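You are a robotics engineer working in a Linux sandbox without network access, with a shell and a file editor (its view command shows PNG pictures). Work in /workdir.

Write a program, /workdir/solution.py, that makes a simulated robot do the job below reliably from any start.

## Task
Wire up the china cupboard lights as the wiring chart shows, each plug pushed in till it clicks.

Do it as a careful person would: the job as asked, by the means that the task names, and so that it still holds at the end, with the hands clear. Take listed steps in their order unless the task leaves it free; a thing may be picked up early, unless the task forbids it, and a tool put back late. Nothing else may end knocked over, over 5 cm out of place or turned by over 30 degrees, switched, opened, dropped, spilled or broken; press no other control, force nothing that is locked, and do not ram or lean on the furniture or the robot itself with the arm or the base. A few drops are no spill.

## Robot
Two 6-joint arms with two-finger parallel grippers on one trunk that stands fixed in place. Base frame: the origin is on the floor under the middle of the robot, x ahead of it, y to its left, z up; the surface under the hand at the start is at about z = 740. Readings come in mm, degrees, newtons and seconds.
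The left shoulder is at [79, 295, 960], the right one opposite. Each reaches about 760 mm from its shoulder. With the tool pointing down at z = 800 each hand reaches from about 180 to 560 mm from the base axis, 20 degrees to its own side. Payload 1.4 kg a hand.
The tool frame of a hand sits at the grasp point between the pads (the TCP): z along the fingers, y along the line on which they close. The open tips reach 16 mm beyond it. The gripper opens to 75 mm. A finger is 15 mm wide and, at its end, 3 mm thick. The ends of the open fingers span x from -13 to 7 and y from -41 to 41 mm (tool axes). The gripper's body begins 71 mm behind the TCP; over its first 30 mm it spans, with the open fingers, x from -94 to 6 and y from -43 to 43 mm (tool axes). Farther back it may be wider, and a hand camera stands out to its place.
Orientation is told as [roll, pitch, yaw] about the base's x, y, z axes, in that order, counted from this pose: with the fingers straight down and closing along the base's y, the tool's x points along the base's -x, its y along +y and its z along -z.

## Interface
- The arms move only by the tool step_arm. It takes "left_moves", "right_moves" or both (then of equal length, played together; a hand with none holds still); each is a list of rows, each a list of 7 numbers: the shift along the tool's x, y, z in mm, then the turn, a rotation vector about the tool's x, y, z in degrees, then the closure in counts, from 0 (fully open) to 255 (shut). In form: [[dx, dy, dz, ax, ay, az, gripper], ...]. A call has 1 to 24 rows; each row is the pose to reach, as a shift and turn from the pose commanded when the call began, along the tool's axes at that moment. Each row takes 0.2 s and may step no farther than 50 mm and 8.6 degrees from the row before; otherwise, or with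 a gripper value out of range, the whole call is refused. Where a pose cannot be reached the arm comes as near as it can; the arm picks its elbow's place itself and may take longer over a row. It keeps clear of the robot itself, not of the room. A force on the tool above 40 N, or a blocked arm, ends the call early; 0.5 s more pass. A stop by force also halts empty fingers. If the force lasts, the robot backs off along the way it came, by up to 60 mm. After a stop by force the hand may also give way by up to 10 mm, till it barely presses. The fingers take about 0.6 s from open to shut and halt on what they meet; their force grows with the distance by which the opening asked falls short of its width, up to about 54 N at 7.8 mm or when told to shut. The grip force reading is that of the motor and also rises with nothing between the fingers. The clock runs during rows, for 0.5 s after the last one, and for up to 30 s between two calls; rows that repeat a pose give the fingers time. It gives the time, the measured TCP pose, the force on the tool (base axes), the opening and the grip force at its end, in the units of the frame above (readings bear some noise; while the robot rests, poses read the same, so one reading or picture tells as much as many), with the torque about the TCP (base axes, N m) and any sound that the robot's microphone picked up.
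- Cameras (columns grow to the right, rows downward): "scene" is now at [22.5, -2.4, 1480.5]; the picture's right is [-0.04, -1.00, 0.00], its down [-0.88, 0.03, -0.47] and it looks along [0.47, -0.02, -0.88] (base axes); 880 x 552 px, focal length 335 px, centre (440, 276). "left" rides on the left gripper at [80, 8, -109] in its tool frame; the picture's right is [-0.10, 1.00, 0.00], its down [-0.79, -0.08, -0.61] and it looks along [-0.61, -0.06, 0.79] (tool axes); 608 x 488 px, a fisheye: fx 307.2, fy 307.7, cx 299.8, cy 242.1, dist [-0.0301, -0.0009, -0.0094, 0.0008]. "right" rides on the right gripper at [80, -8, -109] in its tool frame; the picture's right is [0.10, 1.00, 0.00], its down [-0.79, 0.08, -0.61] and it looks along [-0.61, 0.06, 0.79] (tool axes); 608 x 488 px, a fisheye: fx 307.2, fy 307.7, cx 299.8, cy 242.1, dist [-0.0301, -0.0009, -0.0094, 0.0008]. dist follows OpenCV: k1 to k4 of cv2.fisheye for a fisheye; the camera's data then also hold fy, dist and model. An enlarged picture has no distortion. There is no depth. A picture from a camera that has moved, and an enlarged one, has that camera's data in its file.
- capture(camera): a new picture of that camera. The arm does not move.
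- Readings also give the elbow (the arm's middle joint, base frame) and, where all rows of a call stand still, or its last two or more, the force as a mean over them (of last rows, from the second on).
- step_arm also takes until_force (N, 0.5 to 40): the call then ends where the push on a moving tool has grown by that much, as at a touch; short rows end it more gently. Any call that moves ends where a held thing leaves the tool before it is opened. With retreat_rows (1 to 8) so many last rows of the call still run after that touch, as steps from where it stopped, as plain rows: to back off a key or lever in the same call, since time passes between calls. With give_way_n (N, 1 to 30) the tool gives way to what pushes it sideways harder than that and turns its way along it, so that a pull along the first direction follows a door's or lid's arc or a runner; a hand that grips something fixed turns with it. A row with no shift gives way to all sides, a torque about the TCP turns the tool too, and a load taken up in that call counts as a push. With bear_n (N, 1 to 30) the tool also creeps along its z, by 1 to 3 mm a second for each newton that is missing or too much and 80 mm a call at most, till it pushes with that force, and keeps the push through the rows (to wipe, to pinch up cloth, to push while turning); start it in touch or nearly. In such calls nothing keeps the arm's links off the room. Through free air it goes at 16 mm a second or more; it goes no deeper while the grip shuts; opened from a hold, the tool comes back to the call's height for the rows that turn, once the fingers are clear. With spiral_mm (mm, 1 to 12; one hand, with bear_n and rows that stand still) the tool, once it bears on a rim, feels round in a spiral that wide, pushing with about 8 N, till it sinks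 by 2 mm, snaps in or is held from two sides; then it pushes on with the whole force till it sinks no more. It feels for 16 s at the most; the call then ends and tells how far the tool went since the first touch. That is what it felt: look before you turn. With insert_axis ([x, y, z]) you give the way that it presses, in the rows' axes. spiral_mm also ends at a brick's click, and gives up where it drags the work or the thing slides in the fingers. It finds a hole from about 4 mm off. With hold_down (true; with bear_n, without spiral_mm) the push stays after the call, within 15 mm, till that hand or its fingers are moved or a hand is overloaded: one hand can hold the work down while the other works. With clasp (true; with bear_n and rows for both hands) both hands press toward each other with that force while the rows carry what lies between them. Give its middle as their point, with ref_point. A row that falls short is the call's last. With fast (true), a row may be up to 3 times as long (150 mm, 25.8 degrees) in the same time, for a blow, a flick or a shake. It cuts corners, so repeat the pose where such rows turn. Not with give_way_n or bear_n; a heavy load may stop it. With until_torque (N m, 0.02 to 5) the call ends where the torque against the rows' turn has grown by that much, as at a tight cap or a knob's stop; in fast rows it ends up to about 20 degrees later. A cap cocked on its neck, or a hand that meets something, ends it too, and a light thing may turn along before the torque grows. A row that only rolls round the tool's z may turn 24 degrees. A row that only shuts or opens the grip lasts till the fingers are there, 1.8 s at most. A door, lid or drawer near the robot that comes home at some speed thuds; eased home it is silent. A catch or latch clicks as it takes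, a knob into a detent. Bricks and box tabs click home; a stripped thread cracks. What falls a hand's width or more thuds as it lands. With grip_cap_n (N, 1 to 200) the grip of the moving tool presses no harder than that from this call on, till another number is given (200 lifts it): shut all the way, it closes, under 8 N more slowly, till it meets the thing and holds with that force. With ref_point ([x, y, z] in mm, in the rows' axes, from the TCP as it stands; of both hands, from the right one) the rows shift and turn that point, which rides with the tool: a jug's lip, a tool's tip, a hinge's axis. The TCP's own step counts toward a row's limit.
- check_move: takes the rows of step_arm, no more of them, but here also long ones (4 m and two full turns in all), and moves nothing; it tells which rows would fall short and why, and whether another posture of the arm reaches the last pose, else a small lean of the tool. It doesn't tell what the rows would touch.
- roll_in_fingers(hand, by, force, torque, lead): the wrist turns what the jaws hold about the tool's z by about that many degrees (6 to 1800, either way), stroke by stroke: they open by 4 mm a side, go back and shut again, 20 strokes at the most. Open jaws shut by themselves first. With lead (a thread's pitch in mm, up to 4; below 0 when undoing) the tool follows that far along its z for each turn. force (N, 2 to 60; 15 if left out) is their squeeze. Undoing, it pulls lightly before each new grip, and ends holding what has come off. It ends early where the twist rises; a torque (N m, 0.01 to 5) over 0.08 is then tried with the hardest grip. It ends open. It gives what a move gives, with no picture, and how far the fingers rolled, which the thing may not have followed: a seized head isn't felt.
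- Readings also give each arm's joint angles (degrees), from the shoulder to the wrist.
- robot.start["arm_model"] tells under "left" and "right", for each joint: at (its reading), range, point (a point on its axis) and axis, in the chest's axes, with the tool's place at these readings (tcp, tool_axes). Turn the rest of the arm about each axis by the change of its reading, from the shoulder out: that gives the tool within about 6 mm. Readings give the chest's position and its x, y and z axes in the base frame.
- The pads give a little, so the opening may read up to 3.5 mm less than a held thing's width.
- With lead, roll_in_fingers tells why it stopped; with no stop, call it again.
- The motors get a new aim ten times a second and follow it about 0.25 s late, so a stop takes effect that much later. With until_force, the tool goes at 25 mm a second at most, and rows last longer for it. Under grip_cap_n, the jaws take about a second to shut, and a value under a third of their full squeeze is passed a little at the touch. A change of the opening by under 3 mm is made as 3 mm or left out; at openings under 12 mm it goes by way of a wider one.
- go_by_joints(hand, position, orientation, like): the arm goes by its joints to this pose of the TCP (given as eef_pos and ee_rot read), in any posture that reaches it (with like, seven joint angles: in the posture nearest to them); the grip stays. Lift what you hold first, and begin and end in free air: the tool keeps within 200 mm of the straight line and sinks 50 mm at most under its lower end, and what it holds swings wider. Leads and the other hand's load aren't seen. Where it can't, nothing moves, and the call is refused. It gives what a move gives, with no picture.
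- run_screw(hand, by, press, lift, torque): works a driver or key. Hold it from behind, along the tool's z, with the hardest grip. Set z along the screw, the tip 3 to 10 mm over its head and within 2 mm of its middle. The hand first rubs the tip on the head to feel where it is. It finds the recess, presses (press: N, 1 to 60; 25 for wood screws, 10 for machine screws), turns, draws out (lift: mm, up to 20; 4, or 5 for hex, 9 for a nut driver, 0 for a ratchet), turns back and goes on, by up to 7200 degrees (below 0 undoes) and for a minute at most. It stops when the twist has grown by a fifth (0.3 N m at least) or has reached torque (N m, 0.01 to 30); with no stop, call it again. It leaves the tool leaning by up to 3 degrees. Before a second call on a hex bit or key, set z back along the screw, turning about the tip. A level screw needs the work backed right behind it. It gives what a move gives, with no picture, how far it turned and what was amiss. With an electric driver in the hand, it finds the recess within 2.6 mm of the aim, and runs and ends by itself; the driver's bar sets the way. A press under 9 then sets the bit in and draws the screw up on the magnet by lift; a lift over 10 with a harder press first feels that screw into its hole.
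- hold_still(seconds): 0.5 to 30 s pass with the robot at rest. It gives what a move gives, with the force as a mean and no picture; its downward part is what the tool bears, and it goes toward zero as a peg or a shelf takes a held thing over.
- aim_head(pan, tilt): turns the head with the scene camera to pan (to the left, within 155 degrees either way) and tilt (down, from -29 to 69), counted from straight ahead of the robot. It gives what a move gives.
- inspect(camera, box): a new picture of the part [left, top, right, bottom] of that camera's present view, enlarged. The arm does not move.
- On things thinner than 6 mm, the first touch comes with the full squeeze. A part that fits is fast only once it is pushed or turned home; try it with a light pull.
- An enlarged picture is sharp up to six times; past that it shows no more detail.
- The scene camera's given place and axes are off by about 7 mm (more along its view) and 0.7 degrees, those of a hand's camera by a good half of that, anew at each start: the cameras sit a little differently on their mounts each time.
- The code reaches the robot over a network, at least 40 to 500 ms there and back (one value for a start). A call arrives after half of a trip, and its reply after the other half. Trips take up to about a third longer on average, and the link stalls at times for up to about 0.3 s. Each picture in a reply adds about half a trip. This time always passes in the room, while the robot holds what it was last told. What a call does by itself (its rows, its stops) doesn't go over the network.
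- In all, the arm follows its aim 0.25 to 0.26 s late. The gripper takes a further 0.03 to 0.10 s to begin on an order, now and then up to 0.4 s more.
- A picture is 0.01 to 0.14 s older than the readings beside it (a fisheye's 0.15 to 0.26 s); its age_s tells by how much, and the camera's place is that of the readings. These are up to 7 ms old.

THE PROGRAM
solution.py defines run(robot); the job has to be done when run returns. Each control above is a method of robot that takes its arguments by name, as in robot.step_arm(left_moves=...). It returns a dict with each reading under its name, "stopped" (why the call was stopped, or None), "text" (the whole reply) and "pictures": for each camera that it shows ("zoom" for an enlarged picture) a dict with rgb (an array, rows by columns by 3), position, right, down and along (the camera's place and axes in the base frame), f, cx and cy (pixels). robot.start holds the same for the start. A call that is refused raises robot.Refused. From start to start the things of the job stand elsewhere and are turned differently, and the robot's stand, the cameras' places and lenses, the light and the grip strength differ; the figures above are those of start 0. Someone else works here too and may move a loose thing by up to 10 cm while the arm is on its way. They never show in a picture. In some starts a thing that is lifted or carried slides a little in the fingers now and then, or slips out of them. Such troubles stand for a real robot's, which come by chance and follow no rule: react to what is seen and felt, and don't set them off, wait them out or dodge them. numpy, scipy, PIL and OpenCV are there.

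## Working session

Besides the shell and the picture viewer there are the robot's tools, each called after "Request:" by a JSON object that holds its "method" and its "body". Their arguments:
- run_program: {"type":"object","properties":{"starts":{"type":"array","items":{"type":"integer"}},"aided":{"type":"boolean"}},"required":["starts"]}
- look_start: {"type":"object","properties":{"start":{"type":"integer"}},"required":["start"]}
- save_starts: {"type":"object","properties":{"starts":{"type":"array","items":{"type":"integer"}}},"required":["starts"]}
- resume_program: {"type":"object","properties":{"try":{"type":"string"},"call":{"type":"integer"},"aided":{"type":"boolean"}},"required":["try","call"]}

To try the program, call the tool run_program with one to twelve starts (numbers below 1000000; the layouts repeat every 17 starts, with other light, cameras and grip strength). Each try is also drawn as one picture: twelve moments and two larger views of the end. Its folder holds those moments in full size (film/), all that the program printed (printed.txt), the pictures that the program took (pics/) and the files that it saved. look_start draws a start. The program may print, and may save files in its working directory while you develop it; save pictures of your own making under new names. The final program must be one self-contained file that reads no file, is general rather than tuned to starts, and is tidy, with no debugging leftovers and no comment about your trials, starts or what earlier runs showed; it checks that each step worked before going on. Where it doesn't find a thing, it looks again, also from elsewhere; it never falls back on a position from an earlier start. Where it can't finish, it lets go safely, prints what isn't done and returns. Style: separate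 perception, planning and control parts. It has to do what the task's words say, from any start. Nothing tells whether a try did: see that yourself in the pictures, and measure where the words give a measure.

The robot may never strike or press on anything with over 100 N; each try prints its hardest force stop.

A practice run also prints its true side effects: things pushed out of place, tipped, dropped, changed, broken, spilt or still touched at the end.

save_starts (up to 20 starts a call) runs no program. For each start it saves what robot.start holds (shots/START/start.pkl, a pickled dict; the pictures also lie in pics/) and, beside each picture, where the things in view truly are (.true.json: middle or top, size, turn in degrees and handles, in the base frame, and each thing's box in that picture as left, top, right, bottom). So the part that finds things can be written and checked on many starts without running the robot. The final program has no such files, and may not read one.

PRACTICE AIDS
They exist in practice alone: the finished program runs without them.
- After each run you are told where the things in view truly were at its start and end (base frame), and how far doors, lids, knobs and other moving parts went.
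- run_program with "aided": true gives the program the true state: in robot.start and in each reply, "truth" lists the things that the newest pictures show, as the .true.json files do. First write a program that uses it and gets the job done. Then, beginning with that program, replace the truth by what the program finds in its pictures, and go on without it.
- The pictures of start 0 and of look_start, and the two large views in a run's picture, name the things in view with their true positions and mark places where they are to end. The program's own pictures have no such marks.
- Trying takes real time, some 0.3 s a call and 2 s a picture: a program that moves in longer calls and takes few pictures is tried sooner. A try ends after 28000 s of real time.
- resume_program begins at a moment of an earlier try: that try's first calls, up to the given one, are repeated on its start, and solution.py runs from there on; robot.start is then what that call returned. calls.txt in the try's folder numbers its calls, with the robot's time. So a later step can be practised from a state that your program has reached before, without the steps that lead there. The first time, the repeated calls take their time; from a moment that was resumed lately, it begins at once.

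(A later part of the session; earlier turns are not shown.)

View /workdir/runs/014_start0/film.png

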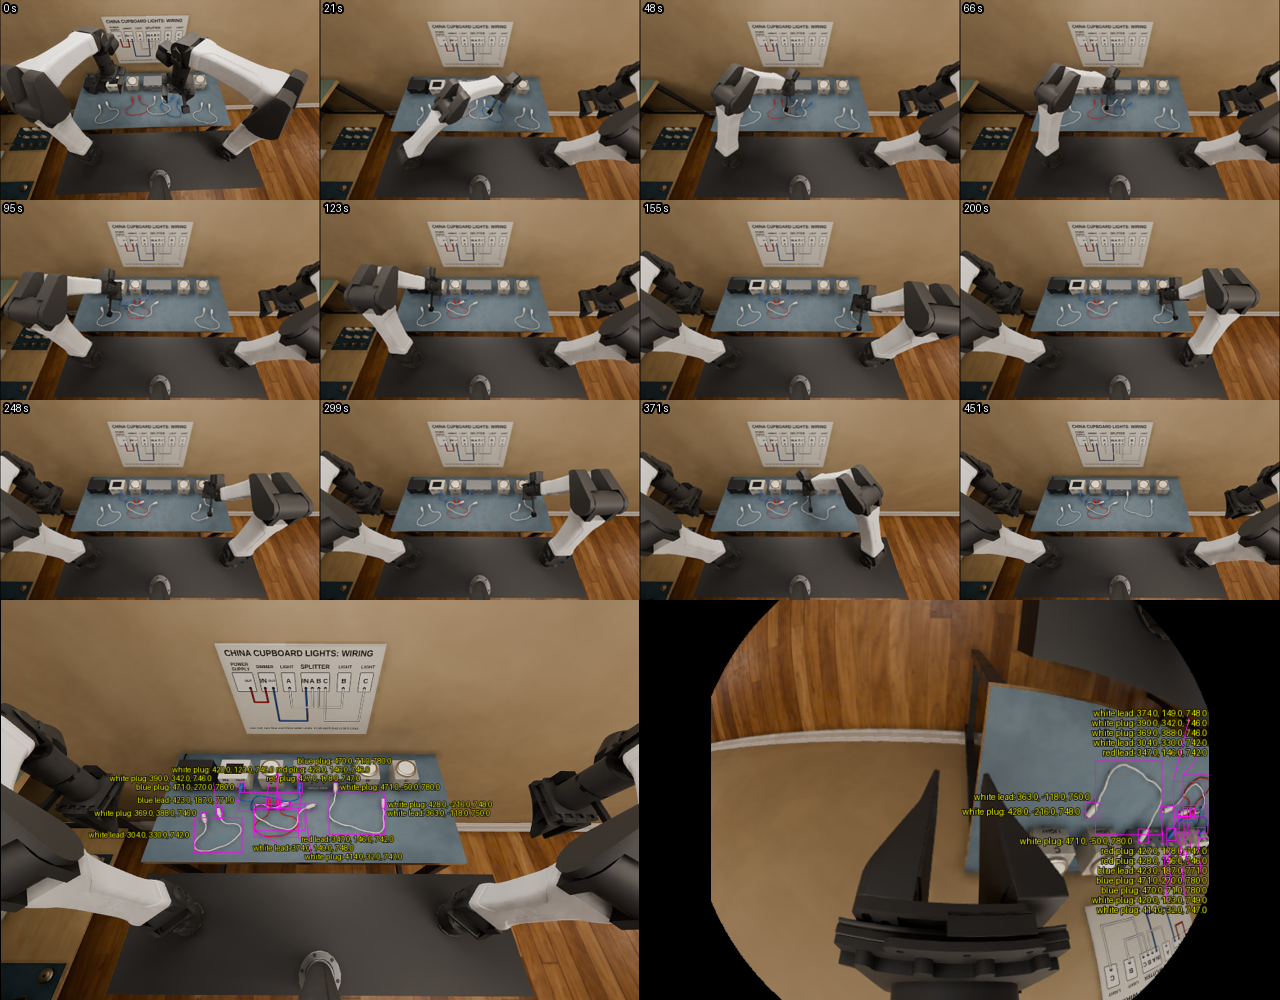

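```bash
cd /workdir && ls && wc -l parts/* && cat build.sh && cat parts/a_head.py parts/b_geom.py parts/c_row.py
```

```text
__pycache__
build.sh
dev.py
exp
kin.py
lib.py
mont.py
parts
pics
runs
shots
solution.py
start0
t_ba.py
t_ba2.py
t_fit.py
t_font.py
t_hand.py
t_m.py
t_row.py
t_tab.py
t_trace.py
tmp
   57 parts/a_head.py
  106 parts/b_geom.py
  173 parts/c_row.py
  159 parts/d_table.py
   39 parts/d_trace.py
  136 parts/e_hand.py
   67 parts/g_survey.py
   54 parts/h_kin.py
  173 parts/i_plan.py
  129 parts/m_arm.py
  189 parts/n_skill.py
   74 parts/z_job.py
 1356 total
#!/bin/bash
# usage: build.sh [experiment main | rec]
cd /workdir
if [ "$1" = rec ]; then cat parts/[a-z]_*.py exp/rec.py > solution.py
elif [ -n "$1" ]; then cat parts/[a-y]_*.py "$@" exp/rec.py > solution.py; else cat parts/[a-z]_*.py > solution.py; fi; python -m py_compile solution.py && wc -l solution.py
"""Wire up the china cupboard lights: five leads, ten plugs, each pushed home.

Lengths are in mm, angles in degrees, forces in N.  Most work is done in the row frame: its origin
is on the table under the middle of the splitter's front, x points into the units, y left, z up.
"""
import itertools
from collections import namedtuple
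from dataclasses import dataclass, field
from functools import lru_cache

import cv2
import numpy as np
from PIL import Image, ImageDraw, ImageFont
from scipy import ndimage
from scipy.spatial.transform import Rotation

# ======================================================================================
# The parts and the wiring chart
# ======================================================================================

Unit = namedtuple("Unit", "middle width ink name sockets")
UNITS = {
    "supply": Unit(425.0, 120.0, +1, "POWER SUPPLY", {"OUT": -25.0}),
    "dimmer": Unit(285.0, 100.0, -1, "DIMMER", {"IN": 25.0, "OUT": -25.0}),
    "light A": Unit(160.0, 80.0, -1, "LIGHT", {"A": 0.0}),
    "splitter": Unit(0.0, 170.0, +1, "SPLITTER", {"IN": 60.0, "A": 20.0, "B": -20.0, "C": -60.0}),
    "light B": Unit(-170.0, 80.0, -1, "LIGHT", {"B": 0.0}),
    "light C": Unit(-300.0, 80.0, -1, "LIGHT", {"C": 0.0}),
}
UNIT_HEIGHT, LAMP_HEIGHT, UNIT_DEPTH, FRONT_X = 70.0, 82.0, 75.0, 0.45
SOCKET_Z, SOCKET_RADIUS, SOCKET_RIM_RADIUS = 40.0, 3.3, 3.9

# Lettering on the fronts: width, height, and its middle's shift to the left and height over the table.
LETTERING = {
    "POWER SUPPLY": (92.0, 8.9, -0.4, 10.4), "DIMMER": (58.0, 10.7, 0.6, 10.35), "LIGHT": (42.0, 10.7, -0.6, 10.4),
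    "SPLITTER": (68.0, 10.7, 0.25, 10.45), "IN": (17.4, 14.0, 0.3, 59.5), "OUT": (31.0, 10.9, -0.25, 59.6),
    "A": (13.5, 14.0, 0.2, 59.3), "B": (12.5, 14.0, -0.05, 59.6), "C": (13.0, 14.2, 0.05, 59.55),
}
SOCKETS = {(unit, label): np.array([0.0, u.middle + offset, SOCKET_Z])
           for unit, u in UNITS.items() for label, offset in u.sockets.items()}

PLUG_RADIUS, PLUG_LENGTH, PLUG_CHAMFER = 6.45, 26.0, 0.6
PIN_RADIUS, PIN_LENGTH = 2.7, 9.5
SLEEVE_RADII, SLEEVE_LENGTH = (4.0, 2.9), 10.0
CORD_RADIUS, CORD_LENGTH = 2.0, 354.0
COLOURS = ("red", "blue", "white")
PLUG_NOSE, PLUG_TAIL = PLUG_LENGTH / 2 + PIN_LENGTH, PLUG_LENGTH / 2 + SLEEVE_LENGTH

Link = namedtuple("Link", "colour sockets")
WIRING = (
    Link("red", (("supply", "OUT"), ("dimmer", "IN"))),
    Link("blue", (("dimmer", "OUT"), ("splitter", "IN"))),
    Link("white", (("light A", "A"), ("splitter", "A"))),
    Link("white", (("splitter", "B"), ("light B", "B"))),
    Link("white", (("splitter", "C"), ("light C", "C"))),
)


# ======================================================================================
# Geometry
# ======================================================================================

X, Y, Z = np.eye(3)
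FINGERS_DOWN = np.diag([-1.0, 1.0, -1.0])


def unit(v):
    return v / (np.linalg.norm(v, axis=-1, keepdims=True) + 1e-12)


def turn(vector):
    """Rotation matrix of a rotation vector in degrees."""
    return Rotation.from_rotvec(vector, degrees=True).as_matrix()


def turn_vector(matrix):
    return Rotation.from_matrix(matrix).as_rotvec(degrees=True)


def tool_rotation(roll, pitch, yaw):
    return Rotation.from_euler("xyz", [roll, pitch, yaw], degrees=True).as_matrix() @ FINGERS_DOWN


def heading(yaw):
    return np.array([np.cos(np.radians(yaw)), np.sin(np.radians(yaw)), 0.0])


def yaw_of(direction):
    return float(np.degrees(np.arctan2(direction[1], direction[0])))


def wrap(angle):
    return (angle + 180.0) % 360.0 - 180.0


class Pose:
    """A rigid transform: the place p and the axes R of one frame in another."""

    def __init__(self, p, R):
        self.p, self.R = np.array(p, float), np.array(R, float)

    def __call__(self, points):
        return np.asarray(points, float) @ self.R.T + self.p

    def __matmul__(self, other):
        return Pose(self(other.p), self.R @ other.R)

    def inverse(self):
        return Pose(-self.R.T @ self.p, self.R.T)

    def shifted(self, shift):
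        return Pose(self.p + shift, self.R)

    def turned(self, vector, pivot):
        R = turn(vector)
        return Pose(pivot + R @ (self.p - pivot), R @ self.R)


class Picture:
    """An image with its lens; points and rays are in the camera's own axes."""

    def __init__(self, data):
        self.rgb = np.asarray(data["rgb"], np.float32)
        u, _, v = np.linalg.svd(np.array([data["right"], data["down"], data["along"]], float).T)
        self.stated_pose = Pose(data["position"], u @ v)
        self.focal = np.array([data["f"], data.get("fy", data["f"])], float)
        self.centre = np.array([data["cx"], data["cy"]], float) - 0.5
        self.size = np.array(self.rgb.shape[1::-1])
        self.fisheye = np.array(data["dist"], float) if data.get("model") == "fisheye" else None

    def _stretch(self, angle):
        return np.polyval([*self.fisheye[::-1], 1.0], angle ** 2)

    def pixels(self, points):
        points = np.asarray(points, float)
        if self.fisheye is None:
            flat = points[..., :2] / np.maximum(points[..., 2:], 1e-3)
        else:
            angle = np.arctan2(np.linalg.norm(points[..., :2], axis=-1), points[..., 2])
            flat = unit(points[..., :2]) * (angle * self._stretch(np.minimum(angle, 1.3)))[..., None]
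        return flat * self.focal + self.centre

    def rays(self, pixels):
        flat = (np.asarray(pixels, float) - self.centre) / self.focal
        if self.fisheye is None:
            return unit(np.concatenate([flat, np.ones_like(flat[..., :1])], -1))
        angle = radius = np.linalg.norm(flat, axis=-1, keepdims=True)
        for _ in range(6):
            angle = radius / self._stretch(angle)
        return np.concatenate([unit(flat) * np.sin(angle), np.cos(angle)], -1)

    def shows(self, pixels, margin=2.0):
        inside = np.all((pixels >= margin) & (pixels <= self.size - 1 - margin), axis=-1)
        if self.fisheye is not None:
            inside &= np.linalg.norm((pixels - self.centre) / self.focal, axis=-1) < 1.0
        return inside

    def sample(self, pixels, image=None):
        """Values at an array of pixel places shaped rows x columns x 2."""
        pixels = np.clip(pixels, -1e4, 1e4).astype(np.float32)
        return cv2.remap(self.rgb if image is None else image, pixels[..., 0], pixels[..., 1],
                         cv2.INTER_LINEAR, borderMode=cv2.BORDER_REPLICATE)


# ======================================================================================
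# Perception: where a camera is, from the labels and sockets on the units' fronts
# ======================================================================================

Landmark = namedtuple("Landmark", "text place size ink")
Sighting = namedtuple("Sighting", "landmark ray noise score")


def list_landmarks():
    marks = []
    for name, u in UNITS.items():
        for text, offset in [(u.name, 0.0), *u.sockets.items()]:
            width, height, shift, z = LETTERING[text]
            marks.append(Landmark(text, (FRONT_X, u.middle + offset + shift, z), (width, height), u.ink))
        for label in u.sockets:
            shape, ink = ("ring", +1) if name == "supply" else ("hole", -1)
            marks.append(Landmark(shape, tuple(SOCKETS[name, label]), (2 * SOCKET_RIM_RADIUS,) * 2, ink))
    return marks


LANDMARKS = list_landmarks()


@lru_cache(maxsize=None)
def landmark_drawing(text, size, ink, scale):
    """How a landmark looks from straight ahead, at scale mm a pixel, with a plain margin round it."""
    fine = scale / 4
    half = [4 * int(np.ceil((s / 2 + 2.0) / scale)) for s in size]
    if text in ("hole", "ring"):
        rows, columns = np.mgrid[-half[1]:half[1], -half[0]:half[0]] + 0.5
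        radius = np.hypot(rows, columns) * fine
        canvas = radius < SOCKET_RADIUS if text == "hole" else (radius > SOCKET_RADIUS) & (radius < SOCKET_RIM_RADIUS)
    else:
        font, x = ImageFont.load_default(100), 20.0
        sheet = Image.new("L", (130 * len(text) + 40, 160))
        for letter in text:
            ImageDraw.Draw(sheet).text((x, 20), letter, font=font, fill=255, stroke_width=3)
            x += font.getlength(letter) + 2
        inked = [round(s / fine / 2) for s in size]
        word = np.asarray(sheet.crop(sheet.getbbox()).resize([2 * n for n in inked], Image.BOX)) / 255.0
        canvas = np.pad(word, [(half[1] - inked[1],) * 2, (half[0] - inked[0],) * 2])
    small = cv2.resize(canvas.astype(np.float32), None, fx=0.25, fy=0.25, interpolation=cv2.INTER_AREA)
    return ink * cv2.GaussianBlur(small, (0, 0), 0.8)


def peaks(response, count, least):
    """The highest local maxima inside a response map, as (score, column, row) to a part of a pixel."""
    top = (response == ndimage.maximum_filter(response, 7)) & (response > least)
    top[[0, -1]] = top[:, [0, -1]] = False
    found = []
    for row, column in sorted(np.argwhere(top), key=lambda at: -response[tuple(at)])[:count]:
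        place = []
        for a, b, c in (response[row, column - 1:column + 2], response[row - 1:row + 2, column]):
            place.append(0.5 * (a - c) / min(a - 2 * b + c, -1e-6))
        found.append((float(response[row, column]), column + place[0], row + place[1]))
    return found


def sight_landmark(picture, hidden, camera, mark, reach, count):
    """Matches of one landmark within reach (sideways, up and down) of where this camera pose puts it."""
    to_camera = camera.inverse()
    middle = to_camera(mark.place)
    distance = np.linalg.norm(middle)
    if middle[2] < 0.3 * distance or -camera.p[0] < 0.3 * distance:
        return []
    if not picture.shows(picture.pixels(middle), -max(reach) * picture.focal[0] / distance):
        return []
    grain = distance / picture.focal[0]
    scale = 1.0 if max(reach) > 12 else 0.5 if grain > 0.25 else 0.25
    drawing = landmark_drawing(mark.text, mark.size, mark.ink, scale)
    extra = np.ceil(np.array(reach) / scale).astype(int)
    height, width = drawing.shape[0] + 2 * extra[1], drawing.shape[1] + 2 * extra[0]
    rows, columns = np.mgrid[:height, :width] - np.array([height - 1, width - 1])[:, None, None] / 2
    pixels = picture.pixels(to_camera(mark.place - scale * (columns[..., None] * Y + rows[..., None] * Z)))
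    grey = picture.sample(pixels).mean(axis=2)
    grey = cv2.GaussianBlur(grey, (0, 0), 0.6)
    seen = picture.shows(pixels)
    if hidden is not None:
        seen &= picture.sample(pixels, hidden) < 0.1
    if seen.sum() < 0.3 * drawing.size:
        return []
    share, mask = 1.0, None
    if max(reach) <= 3:
        mask = ndimage.minimum_filter(seen, 2 * extra[::-1] + 1)[extra[1]:-extra[1], extra[0]:-extra[0]]
        share = (np.abs(drawing) * mask).sum() / np.abs(drawing).sum()
        if share < 0.45:
            return []
        mask = mask.astype(np.float32)
    else:
        grey[~seen] = np.median(grey[seen])
    response = np.nan_to_num(cv2.matchTemplate(grey, drawing, cv2.TM_CCOEFF_NORMED, mask=mask), posinf=0, neginf=0)
    found = []
    for score, column, row in peaks(response, count, 0.5):
        place = mark.place - scale * ((column - extra[0]) * Y + (row - extra[1]) * Z)
        blur = np.hypot(0.13 * grain, 0.07) * (1 + 6 * max(0.0, 0.8 - score)) * (1 + 8 * (1 - share))
        found.append(Sighting(mark, unit(to_camera(place)), (blur + 0.06 * min(max(reach), 25)) / distance, score))
    return found


def sighting_equations(sightings, camera, pivot):
    """Residuals (n x 2) and their Jacobians (n x 2 x 6) for a shift and a turn of the camera about the pivot."""
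    places = np.array([s.landmark.place for s in sightings])
    rays = np.array([s.ray for s in sightings])
    noise = np.array([s.noise for s in sightings])[:, None]

    def residuals(pose):
        expected = unit(pose.inverse()(places))
        return 2 * (rays[:, :2] / (1 + rays[:, 2:]) - expected[:, :2] / (1 + expected[:, 2:])) / noise

    here = residuals(camera)
    steps = [camera.turned(step[3:], pivot).shifted(step[:3]) for step in 0.01 * np.eye(6)]
    return here, np.stack([(here - residuals(pose)) / 0.01 for pose in steps], axis=-1)


def agreeing_sightings(sightings, camera, pivot, offset, spread):
    """The largest set of sightings that one camera pose explains, grown from each of the best in turn."""
    residual, jacobian = sighting_equations(sightings, camera, pivot)
    marks = np.array([LANDMARKS.index(s.landmark) for s in sightings])
    worth = np.array([(s.score - 0.4) * (1.0 if len(s.landmark.text) == 1 or s.landmark.text.islower() else 1.5)
                      for s in sightings])
    best, best_worth = [], 0.0
    for seed in np.argsort(-worth)[:25]:
        step, cover, chosen, total = -offset, np.diag(spread ** 2), [], 0.0
        free = np.ones(len(sightings), bool)
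        while free.any():
            miss = residual - jacobian @ step
            inverse = np.linalg.inv(jacobian @ cover @ jacobian.transpose(0, 2, 1) + np.eye(2))
            distance = np.einsum("ni,nij,nj->n", miss, inverse, miss)
            free &= distance < 14
            gain = np.where(free, worth - 0.015 * distance, -1.0)
            k = np.argmax(gain + 0.03 * np.log(np.linalg.det(inverse)) * free - 9 * ~free) if chosen else seed
            if not free[k]:
                break
            blend = cover @ jacobian[k].T @ inverse[k]
            step, cover = step + blend @ miss[k], cover - blend @ jacobian[k] @ cover
            chosen.append(sightings[k])
            total += gain[k]
            free &= marks != marks[k]
        if total > best_worth:
            best, best_worth = chosen, total
    return best


def locate_camera(pictures, guess, pivot, spread, reach, masks=None, taken=()):
    """Pose in the row frame of the camera that took these pictures from one place.

    spread: how far the guess may be off, as a shift and a turn about the pivot.  masks: what hides the
    row in each picture.  taken: sockets with a plug in them.  Gives (pose, covariance, sightings) or None.
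    """
    spread = np.array(spread, float)
    covered = [tuple(SOCKETS[s]) for s in taken]
    marks = [m for m in LANDMARKS if m.place not in covered]
    camera, offset = guess, np.zeros(6)
    for window, count in ((reach, 4), ((8, 8), 2), ((2.5, 2.5), 1), ((1.2, 1.2), 1)):
        sightings = [s for picture, hidden in zip(pictures, masks or [None] * len(pictures)) for m in marks
                     for s in sight_landmark(picture, hidden, camera, m, window, count)]
        if sightings and count > 1:
            sightings = agreeing_sightings(sightings, camera, pivot + offset[:3], offset, spread)
        if len(sightings) < 3:
            return None
        for _ in range(6):
            residual, jacobian = sighting_equations(sightings, camera, pivot + offset[:3])
            weight = 1 / (1 + (residual ** 2).sum(axis=1) / 6)
            normal = np.einsum("n,nij,nik->jk", weight, jacobian, jacobian) + np.diag(spread ** -2.0)
            offset = offset + np.linalg.solve(normal, np.einsum("n,nij,ni->j", weight, jacobian, residual)
                                              - offset / spread ** 2)
            camera = guess.turned(offset[3:], pivot).shifted(offset[:3])
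    good = [s for s, w in zip(sightings, weight) if w > 0.35]
    if len({s.landmark for s in good}) < 4:
        return None
    return camera, np.linalg.inv(normal), good
```

```bash
cd /workdir && cat parts/d_table.py parts/d_trace.py
```

```text
# ======================================================================================
# Perception: plugs and cords on the table
# ======================================================================================

@dataclass(eq=False)
class Plug:
    colour: str
    middle: np.ndarray
    yaw: float
    score: float = 1.0
    socket: tuple = None

    @property
    def tail(self):
        return self.middle - PLUG_TAIL * heading(self.yaw)


def seated_plug(colour, socket):
    return Plug(colour, SOCKETS[socket] - PLUG_LENGTH / 2 * X, 0.0, socket=socket)


def behind_units(points):
    """Which of these points lie in or behind a unit."""
    beside = np.min([np.abs(points[..., 1] - u.middle) - u.width / 2 for u in UNITS.values()], axis=0)
    return (points[..., 0] > 12) | ((points[..., 0] > -1.5) & (beside < 12))


class TopView:
    """The table as seen from straight above, at the height of a lying plug's axis, 1 mm a pixel."""

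    def __init__(self, pictures, camera, low, high, masks=None):
        self.camera, self.corner = camera, np.array(low, float)
        xs, ys = np.mgrid[low[0]:high[0], low[1]:high[1]]
        points = np.stack([xs, ys, np.full(xs.shape, PLUG_RADIUS)], -1)
        self.rgb, depth = np.zeros(points.shape, np.float32), np.zeros(xs.shape)
        for picture, hidden in zip(pictures, masks or [None] * len(pictures)):
            pixels = picture.pixels(camera.inverse()(points))
            inside = np.minimum(pixels, picture.size - pixels).min(axis=-1) * picture.shows(pixels)
            if hidden is not None:
                inside *= picture.sample(pixels, hidden) < 0.1
            colours, shared, better = picture.sample(pixels), (inside > 0) & (depth > 0), inside > depth
            if shared.sum() > 200:
                colours *= np.median((self.rgb[shared] + 1) / (colours[shared] + 1), axis=0)
            self.rgb[better], depth[better] = colours[better], inside[better]
        on_table = points + (points - camera.p) * (PLUG_RADIUS / max(camera.p[2] - PLUG_RADIUS, 1.0))
        self.seen = (depth > 0) & ~behind_units(on_table)
        self._classify()

    def _classify(self):
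        """Tell the table top and the three colours of lead apart, by how each pixel differs from the table."""
        logs = np.log(cv2.GaussianBlur(self.rgb, (0, 0), 0.6) + 6)
        blueness, greenness = logs[..., 2] - logs[..., 0], logs[..., 1] - (logs[..., 0] + logs[..., 2]) / 2
        bluish = self.seen & (blueness > 0.1)
        sample = bluish if bluish.sum() > 0.1 * self.seen.sum() else self.seen
        if not sample.any():
            sample = ~sample
        blueness, greenness = blueness - np.median(blueness[sample]), greenness - np.median(greenness[sample])
        plain = self.seen & (np.abs(blueness) < 0.13) & (np.abs(greenness) < 0.06)
        weight = cv2.GaussianBlur(plain.astype(np.float32), (0, 0), 12) + 1e-3
        level = cv2.GaussianBlur(logs[..., 0] * plain, (0, 0), 12) + 1e-3 * np.median(logs[..., 0][sample])
        lighter = logs[..., 0] - level / weight

        self.table = np.zeros(plain.shape, np.uint8)
        labels, count = ndimage.label(ndimage.binary_closing(ndimage.binary_opening(plain, disc(2)), disc(5)))
        if count:
            top = np.argwhere(labels == np.argmax(np.bincount(labels.ravel())[1:]) + 1)
            cv2.fillConvexPoly(self.table, cv2.convexHull(top[:, ::-1].astype(np.int32)), 1)

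        neutral = ramp(blueness, -0.95, -0.8) * ramp(greenness, -0.16, -0.1)
        self.masks = {"red": ramp(-greenness - blueness / 2 + 0.35 * self.table, 0.8, 1.15),
                      "blue": ramp(blueness, 0.25, 0.65),
                      "white": ramp(lighter, 0.08, 0.3) * ramp(-blueness, 0.08, 0.2) * neutral}
        self.masks = {colour: (mask * self.seen).astype(np.float32) for colour, mask in self.masks.items()}
        self.pins = (ramp(-lighter, 0.0, 0.3) * ramp(-blueness, 0.08, 0.25) * self.seen).astype(np.float32)
        self.things = np.maximum.reduce(list(self.masks.values()))

    def apparent(self, point):
        """Where a point above or below the view's plane appears in it."""
        ray = point - self.camera.p
        return self.camera.p + ray * (PLUG_RADIUS - self.camera.p[2]) / ray[2]

    def at(self, image, points):
        """Values of a map at points of the table; nought outside it."""
        places = np.moveaxis(np.asarray(points)[..., :2] - self.corner, -1, 0)
        return ndimage.map_coordinates(image, places, order=1, output=np.float32)

    def plugs(self, colour):
        """The plugs of a colour, best first: thick spots of it that have a plug's outline."""
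        mask = self.masks[colour]
        thick = cv2.filter2D(mask, -1, disc(5.5) / disc(5.5).sum(), borderType=cv2.BORDER_CONSTANT)
        thick *= self.table
        found = []
        while thick.max() > 0.7 and len(found) < 40:
            spot = np.unravel_index(np.argmax(thick), thick.shape)
            plug = self._fit_plug(colour, np.array([*(spot + self.corner), PLUG_RADIUS]))
            found.append(plug)
            cv2.circle(thick, (int(spot[1]), int(spot[0])), 9, 0, -1)
        kept = []
        for plug in sorted(found, key=lambda p: -p.score):
            if plug.score > 0.5 and all(np.linalg.norm(plug.middle - k.middle) > 10 and not
                                        (abs(np.cross(heading(k.yaw), plug.middle - k.middle)[2]) < 7
                                         and np.linalg.norm(plug.middle - k.middle) < 27) for k in kept):
                kept.append(plug)
        return kept

    def _fit_plug(self, colour, spot):
        half, reach = 46, 13
        slant = tuple(np.round((spot - self.camera.p)[:2] / (self.camera.p[2] - PLUG_RADIUS), 1))
        offsets = np.moveaxis(np.mgrid[-half:half + 1, -half:half + 1], 0, -1)
        colour_patch, pin_patch, seen = (self.at(image, spot[:2] + offsets) for image in
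                                         (self.masks[colour], self.pins, self.seen.astype(np.float32)))
        colour_patch += 0.35 * (1 - seen)

        def best_at(yaw):
            body, pin = plug_drawing(yaw % 360, slant, half - reach)
            response = (cv2.matchTemplate(colour_patch, body, cv2.TM_CCORR)
                        + cv2.matchTemplate(pin_patch, pin, cv2.TM_CCORR))
            score, column, row = (peaks(response, 1, 0.0) or [(0.0, reach, reach)])[0]
            return score, yaw, row, column

        coarse = max(best_at(yaw) for yaw in range(0, 360, 12))
        score, yaw, row, column = max(best_at(coarse[1] + change) for change in range(-8, 9, 2))
        return Plug(colour, spot + [row - reach, column - reach, 0.0], wrap(yaw), score)


def ramp(value, start, full):
    return np.clip((value - start) / (full - start), 0, 1)


def disc(radius):
    n = int(radius)
    return (np.hypot(*np.mgrid[-n:n + 1, -n:n + 1]) <= radius).astype(np.float32)


@lru_cache(maxsize=4000)
def plug_drawing(yaw, slant, half):
    """Weights that answer to a lying plug's colour and to its pin in a top view taken along this slant."""
    axis = heading(yaw)
    angles = np.linspace(0, 2 * np.pi, 24, endpoint=False)[:, None]
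    ring = np.cos(angles) * np.cross(Z, axis) + np.sin(angles) * Z

    def solid(*circles):
        points = np.vstack([along * axis + radius * ring for along, radius in circles])
        flat = (points[:, :2] + points[:, 2:] * np.array(slant) + half + 0.5) * 4 - 0.5
        canvas = np.zeros((8 * half + 4,) * 2, np.uint8)
        cv2.fillConvexPoly(canvas, cv2.convexHull(np.round(flat[:, ::-1]).astype(np.int32)), 1)
        return cv2.resize(canvas.astype(np.float32), None, fx=0.25, fy=0.25, interpolation=cv2.INTER_AREA)

    end = PLUG_LENGTH / 2
    body = solid((-end, PLUG_RADIUS), (end, PLUG_RADIUS))
    sleeve = np.maximum(solid((-end, SLEEVE_RADII[0]), (-end - SLEEVE_LENGTH, SLEEVE_RADII[1])) - body, 0)
    cord = solid((-end, CORD_RADIUS + 2), (-end - SLEEVE_LENGTH - 12, CORD_RADIUS + 2))
    pin = np.maximum(solid((end, PIN_RADIUS), (end + PIN_LENGTH - 1, PIN_RADIUS)) - body, 0)
    around = cv2.dilate(np.maximum(body + sleeve, pin), disc(4.5).astype(np.uint8)) - np.maximum(body + sleeve, cord)
    around = np.maximum(around, 0)
    weights = 0.8 * body / body.sum() + 0.2 * sleeve / max(sleeve.sum(), 10) - 0.9 * around / around.sum()
    return weights.astype(np.float32), (0.12 * pin / max(pin.sum(), 15)).astype(np.float32)



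Cord = namedtuple("Cord", "cost path")
TRACE_STEP, TRACE_BENDS, TRACE_BEAM = 4.0, np.array([-24.0, -15, -9, -4, 0, 4, 9, 15, 24]), 350


def trace_cords(view, plug, others):
    """Follow a plug's cord through a top view: the smoothest way, of a cord's length, to each other plug."""
    own = cv2.GaussianBlur(view.masks[plug.colour], (0, 0), 1.1)
    foreign = np.maximum.reduce([mask for colour, mask in view.masks.items() if colour != plug.colour])
    likely = np.maximum.reduce([np.minimum(own / 0.85, 1), 0.6 * cv2.dilate(foreign, disc(1.5)), 0.4 * ~view.seen])
    tails = np.array([view.apparent(other.tail)[:2] for other in others])
    places, yaws = view.apparent(plug.tail)[None, :2], np.array([plug.yaw + 180.0])
    bends, costs, history, best = np.zeros(1), np.zeros(1), [], [(np.inf, 0, 0)] * len(others)
    for step in range(1, int(1.2 * CORD_LENGTH / TRACE_STEP)):
        parent, bend = np.repeat(np.arange(len(costs)), len(TRACE_BENDS)), np.tile(TRACE_BENDS, len(costs))
        yaws = yaws[parent] + bend
        stride = TRACE_STEP * np.stack([np.cos(np.radians(yaws)), np.sin(np.radians(yaws))], axis=1)
        places = places[parent] + stride
        costs = (costs[parent] + 2 - view.at(likely, places) - view.at(likely, places - stride / 2)
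                 + (bend / 30) ** 2 + ((bend - bends[parent]) / 24) ** 2)
        order = np.argsort(costs)
        cells = np.round(np.c_[places / 2, yaws % 360 / 8][order]) @ [1e6, 1e3, 1]
        keep = order[np.sort(np.unique(cells, return_index=True)[1])[:TRACE_BEAM]]
        places, yaws, bends, costs = places[keep], yaws[keep], bend[keep], costs[keep]
        history.append((places, parent[keep]))
        for k, other in enumerate(others):
            length = CORD_LENGTH - 14 * sum(end.socket is not None for end in (plug, other))
            total = (costs + ((places - tails[k]) ** 2).sum(axis=1) / 12 + (wrap(yaws - other.yaw) / 22) ** 2
                     + ((step * TRACE_STEP - length) / 13) ** 2)
            best[k] = min(best[k], (total.min(), step, total.argmin()))
    cords = []
    for cost, step, index in best:
        path = []
        for places, parent in history[step - 1::-1]:
            path.append(places[index])
            index = parent[index]
        cords.append(Cord(float(cost), np.array(path[::-1])))
    return cords
```

```bash
cd /workdir && cat parts/e_hand.py parts/g_survey.py parts/h_kin.py
```

```text
# ======================================================================================
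# Perception: the hand's own fingers, and the plug between them
# ======================================================================================

FINGERTIP = np.array([8.3, 1.7, 13.0])
FINGER_PARTS = (
    [(x, y, 18) for x in (7, -6) for y in (0, 4.5)] + [(10, 0, -10), (8, 10, -6), (-22, 0, -3), (-20, 6, -3)],
    [(10, 0, -10), (8, 10, -6), (-22, 0, -3), (14, 0, -66), (12, 28, -57), (12, 28, -70), (-60, 0, -47), (-84, 20, -58)],
)
PALM = [(x, y, z) for x, z in ((14, -66), (14, -110), (-95, -58), (-95, -110)) for y in (-58, 58)]


def hand_mask(picture, mount, opening):
    """Where the hand hides the room in its own camera's picture; mount is the camera's pose on the tool."""
    mask = np.zeros(picture.rgb.shape[:2], np.uint8)
    parts = [(np.array(part) + [0, opening / 2 - 0.4, 0]) * [1, side, 1] for part in FINGER_PARTS for side in (-1, 1)]
    for corners in parts + [np.array(PALM, float)]:
        steps = np.linspace(0, 1, 7)[:, None]
        points = np.vstack([a + steps * (b - a) for a, b in itertools.combinations(corners, 2)])
        points = mount.inverse()(points)
        pixels = picture.pixels(points[points[:, 2] > 10])
        cv2.fillConvexPoly(mask, cv2.convexHull(np.round(pixels).astype(np.int32)), 1)
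    return mask.astype(np.float32)


def find_fingertips(picture, mount, opening):
    """The camera's true pose on the tool, from where it sees the two dark fingertips; None if it does not."""
    brightness = cv2.GaussianBlur(picture.rgb.max(axis=2), (0, 0), 1.0)
    tips = np.array([(FINGERTIP + [0, opening / 2, 0]) * [1, side, 1] for side in (-1, 1)])
    rays = []
    for tip in tips:
        u, v = np.round(picture.pixels(mount.inverse()(tip))).astype(int)
        n = int(0.075 * picture.focal[0])
        left, top = max(u - n, 0), max(v - n, 0)
        window = brightness[top:v + 2 * n, left:u + n]
        dark, light = np.percentile(window, 3), np.median(window)
        labels, _ = ndimage.label(window < (dark + light) / 2)
        finger = labels == np.argmax(np.bincount(labels[-1], minlength=2)[1:]) + 1
        rows, columns = np.nonzero(finger)
        if light < 1.6 * dark or len(rows) < 30 or rows.min() == 0:
            return None
        end = rows <= rows.min() + 0.004 * picture.focal[0]
        if np.ptp(columns[end]) > 0.04 * picture.focal[0]:
            return None
        rays.append(mount.R @ picture.rays([left + columns[end].mean(), top + rows.min() - 0.5]))
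    across = [np.eye(3) - np.outer(ray, ray) for ray in rays]
    place = np.linalg.solve(sum(across), sum(a @ tip for a, tip in zip(across, tips)))
    return Pose(place, mount.R) if np.linalg.norm(place - mount.p) < 12 else None


PlugFit = namedtuple("PlugFit", "state middle axis support")
PLUG_SHADES = {"white": (1.0, 0.0, 0.0), "red": (0.6, -0.6, 0.0), "blue": (-0.6, 0.0, 0.6)}
FRONT_ARC = np.linspace(-62, 62, 24)
REAR_ARCS = np.r_[np.linspace(-135, -78, 14), np.linspace(78, 135, 14)]


class PlugOutline:
    """Fits the front and rear rims of a held plug to the edges in the hand camera's enlarged picture.

    A plug's state is its middle and the rise and yaw of its axis, in the frame that the camera's pose is in.
    """

    def __init__(self, picture, camera, colour):
        self.picture, self.camera = picture, camera
        self.shade = cv2.GaussianBlur(np.log(picture.rgb + 25) @ np.float32(PLUG_SHADES[colour]), (0, 0), 1.2)

    @staticmethod
    def axis(state):
        rise = np.radians(state[3])
        return np.cos(rise) * heading(state[4]) + np.sin(rise) * Z

    def rims(self, state):
        """Pixels along the two rims, and the outward directions there."""
        axis, aside = self.axis(state), self.camera.p - state[:3]
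        towards = unit(aside - axis * (aside @ axis))
        along = np.r_[np.ones_like(FRONT_ARC), -np.ones_like(REAR_ARCS)][:, None] * (PLUG_LENGTH / 2 - PLUG_CHAMFER)
        angles = np.radians(np.r_[FRONT_ARC, REAR_ARCS])[:, None] + np.array([0.0, 0.01])[:, None, None]
        radial = np.cos(angles) * towards + np.sin(angles) * np.cross(axis, towards)
        pixels, onward = self.picture.pixels(self.camera.inverse()(state[:3] + along * axis + PLUG_RADIUS * radial))
        return pixels, unit(onward - pixels) @ [[0, -1], [1, 0]]

    def search(self, states, sideways, upways):
        """The best few of these states, each also shifted across the view by up to so many pixels."""
        gx, gy = (cv2.Sobel(self.shade, -1, *order) / 8 for order in ((1, 0), (0, 1)))
        maps = []
        for angle in np.arange(24) * np.pi / 12:
            c, s = np.cos(angle), np.sin(angle)
            fall = np.maximum(-(c * gx + s * gy) - np.abs(c * gy - s * gx), 0).astype(np.float32)
            sharp = np.maximum(fall - cv2.blur(fall, (11, 11)), 0)
            spread = cv2.GaussianBlur(cv2.dilate(sharp / (sharp + 0.008), np.ones((3, 3))), (0, 0), 1.2)
            maps.append(np.pad(spread[::2, ::2], 1))
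        maps = np.array(maps)
        shifts = np.array(list(itertools.product(range(-sideways // 2, sideways // 2 + 1),
                                                 range(-upways // 2, upways // 2 + 1))))
        found = []
        for state in states:
            pixels, normals = self.rims(state)
            bins = np.round(np.arctan2(normals[:, 1], normals[:, 0]) * 12 / np.pi).astype(int) % 24
            at = np.clip(np.round(pixels / 2).astype(int) + 1 + shifts[:, None], 0, np.array(maps.shape[:0:-1]) - 1)
            scores = maps[bins, at[..., 1], at[..., 0]].mean(axis=1)
            middle = self.camera.inverse()(state[:3])
            moved = self.picture.rays(self.picture.pixels(middle) + 2 * shifts[scores.argmax()])
            swing = self.camera.R @ np.degrees(np.cross(unit(middle), moved))
            found.append((scores.max(), np.r_[self.camera(moved * np.linalg.norm(middle)), state[3] - swing[1], state[4]]))
        return [state for _, state in sorted(found, key=lambda f: -f[0])[:5]]

    def refine(self, state, expected, spread):
        """Pull the rims on to the nearest edges, held near the expected state by its spread."""
        for reach in (8, 5, 4, 3, 3):
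            pixels, normals = self.rims(state)
            steps = np.arange(-reach - 1, reach + 1.1, 0.5)
            profile = self.picture.sample(pixels[:, None] + steps[:, None] * normals[:, None], self.shade)
            fall = np.maximum(profile[:, :-2] - profile[:, 2:], 0)
            best = np.clip(np.argmax(fall * (1 - 0.4 * (steps[1:-1] / reach) ** 2), axis=1), 1, fall.shape[1] - 2)
            a, b, c = (fall[np.arange(len(best)), best + k] for k in (-1, 0, 1))
            miss = steps[1:-1][best] + np.clip(0.25 * (a - c) / np.minimum(a - 2 * b + c, -1e-9), -0.5, 0.5)
            trust = b ** 2 / (b ** 2 + 0.012 ** 2) * self.picture.shows(pixels) * (np.abs(miss) < reach)
            jacobian = np.stack([((self.rims(state + step)[0] - pixels) * normals).sum(axis=1) / 0.02
                                 for step in 0.02 * np.eye(5)], axis=1)
            change = np.zeros(5)
            for _ in range(5):
                weight = trust / (1 + ((miss - jacobian @ change) / max(1.8, reach / 3)) ** 2)
                change = np.linalg.solve(jacobian.T @ (weight[:, None] * jacobian) + np.diag(spread ** -2.0),
                                         jacobian.T @ (weight * miss) + (expected - state) / spread ** 2)
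            state = state + change
        support = min(weight[:len(FRONT_ARC)].mean(), weight[len(FRONT_ARC):].mean())
        return PlugFit(state, state[:3], self.axis(state), float(support))

    def fit(self, expected):
        """The plug's pose near the expected state; its support is over a half where both rims are clearly seen."""
        ray = unit(expected[:3] - self.camera.p)
        states = [expected + np.r_[depth * ray, rise, 0] for depth in (-8, -4, 0, 4, 8) for rise in np.arange(-14, 15, 1.2)]
        spread = np.array([10, 3, 10, 15, 3.0])
        return max((self.refine(state, expected, spread) for state in self.search(states, 40, 100)),
                   key=lambda fit: fit.support)


# ======================================================================================
# Perception: the whole table, as the head camera shows it
# ======================================================================================

SURVEY_LOW, SURVEY_HIGH = (-340, -490), (20, 570)
UNTRACED = 120.0


@dataclass(eq=False)
class Lead:
    plugs: tuple
    cord: Cord

    @property
    def colour(self):
        return self.plugs[0].colour

    @property
    def sockets(self):
        return {plug.socket for plug in self.plugs if plug.socket}

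    def mate(self, plug):
        return self.plugs[plug is self.plugs[0]]


class Survey:
    """The leads, each with its two plugs; filled tells the colour of the plug that was put in each socket."""

    def __init__(self, pictures, camera, filled, earlier=None):
        self.view = TopView(pictures, camera, SURVEY_LOW, SURVEY_HIGH)
        self.plugs, self.leads = [], []
        for colour in COLOURS:
            count = sum(link.colour == colour for link in WIRING)
            seated = [seated_plug(colour, socket) for socket in filled if filled[socket] == colour]
            plugs = (seated + self.view.plugs(colour))[:2 * count + 1]
            leads = self._pair(plugs, earlier.leads if earlier else [])
            self.leads += sorted(leads, key=lambda lead: lead.cord.cost - UNTRACED * len(lead.sockets))[:count]
            self.plugs += plugs

    def _pair(self, plugs, earlier):
        """Match plugs in twos by their cords; two that were a lead before and have not moved are likely to be one."""
        cords = {}
        for plug in plugs if len(plugs) > 1 else ():
            others = [other for other in plugs if other is not plug]
            for other, cord in zip(others, trace_cords(self.view, plug, others)):
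                pair = frozenset((plug, other))
                cords[pair] = min(cords.get(pair, cord), cord, key=lambda c: c.cost)

        def cost(pair):
            unmoved = any(all(min(np.linalg.norm(new.middle - old.middle) for new in pair) < 15 for old in lead.plugs)
                          for lead in earlier)
            return min(cords[pair].cost, UNTRACED / 3 if unmoved else UNTRACED)

        def best(rest):
            if not rest:
                return 0.0, []
            total, leads = best(rest[1:])
            options = [(total + 0.9 * UNTRACED * rest[0].score, leads)]
            for other in rest[1:]:
                pair = frozenset((rest[0], other))
                total, leads = best([plug for plug in rest if plug not in pair])
                options.append((total + cost(pair), leads + [Lead((rest[0], other), cords[pair])]))
            return min(options, key=lambda option: option[0])

        return best(plugs)[1]

# ======================================================================================
# Planning: what an arm can reach, and how it yields
# ======================================================================================

JOINT_STIFFNESS = np.array([80.0, 80.0, 80.0, 10.0, 10.0, 10.0])  # N m a radian, from the shoulder to the wrist


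class Kinematics:
    """One arm's joints, from the robot's own model of them; poses are in the base frame."""

    def __init__(self, model, chest):
        self.moving = [k for k, axis in enumerate(model["axis"]) if np.any(axis)]
        self.home = np.array(model["at"], float)[self.moving]
        self.limits = np.array(model["range"], float)[self.moving].T
        self.points = chest(np.array(model["point"])[self.moving])
        self.axes = unit(np.array(model["axis"])[self.moving]) @ chest.R.T
        self.tool = chest @ Pose(model["tcp"], Rotation.from_matrix(np.array(model["tool_axes"]).T).as_matrix())

    def forward(self, angles):
        """The tool's pose, and its Jacobian in mm and radians for each radian of the joints."""
        moved, axes, points = Pose(np.zeros(3), np.eye(3)), [], []
        for point, axis, R in zip(self.points, self.axes, turn(self.axes * (angles - self.home)[:, None])):
            axes.append(moved.R @ axis)
            points.append(moved(point))
            moved = moved @ Pose(point - R @ point, R)
        tool = moved @ self.tool
        return tool, np.hstack([np.cross(axes, tool.p - np.array(points)), axes]).T

    def solve(self, pose, angles=None, margin=3.0):
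        """Joint angles for a pose, at least margin inside their limits; None if there are none."""
        angles, weights = self.home if angles is None else angles, np.repeat([1.0, 150.0], 3)
        least = np.inf
        for attempt in range(40):
            tool, jacobian = self.forward(angles)
            miss = weights * np.r_[pose.p - tool.p, np.radians(turn_vector(pose.R @ tool.R.T))]
            size = np.linalg.norm(miss)
            if size < 0.1:
                return angles
            if attempt > 12 and size > 0.97 * least:
                break
            least, jacobian = min(least, size), weights[:, None] * jacobian
            change = np.degrees(np.linalg.solve(jacobian.T @ jacobian + 30 * np.eye(6), jacobian.T @ miss))
            angles = np.clip(angles + change * min(1, 20 / np.abs(change).max()),
                             self.limits[0] + margin, self.limits[1] - margin)
        return None

    def leaning(self, pose, force, point, near):
        """The command that leaves the soft joints at this pose while a point of the tool pushes with a force."""
        angles = self.solve(pose, near, 0.0)
        angles = near if angles is None else angles
        tool, jacobian = self.forward(angles)
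        torques = jacobian.T @ np.r_[force, np.cross(point - pose.p, force)] / 1000
        return pose @ tool.inverse() @ self.forward(angles + np.degrees(torques / JOINT_STIFFNESS))[0]
```

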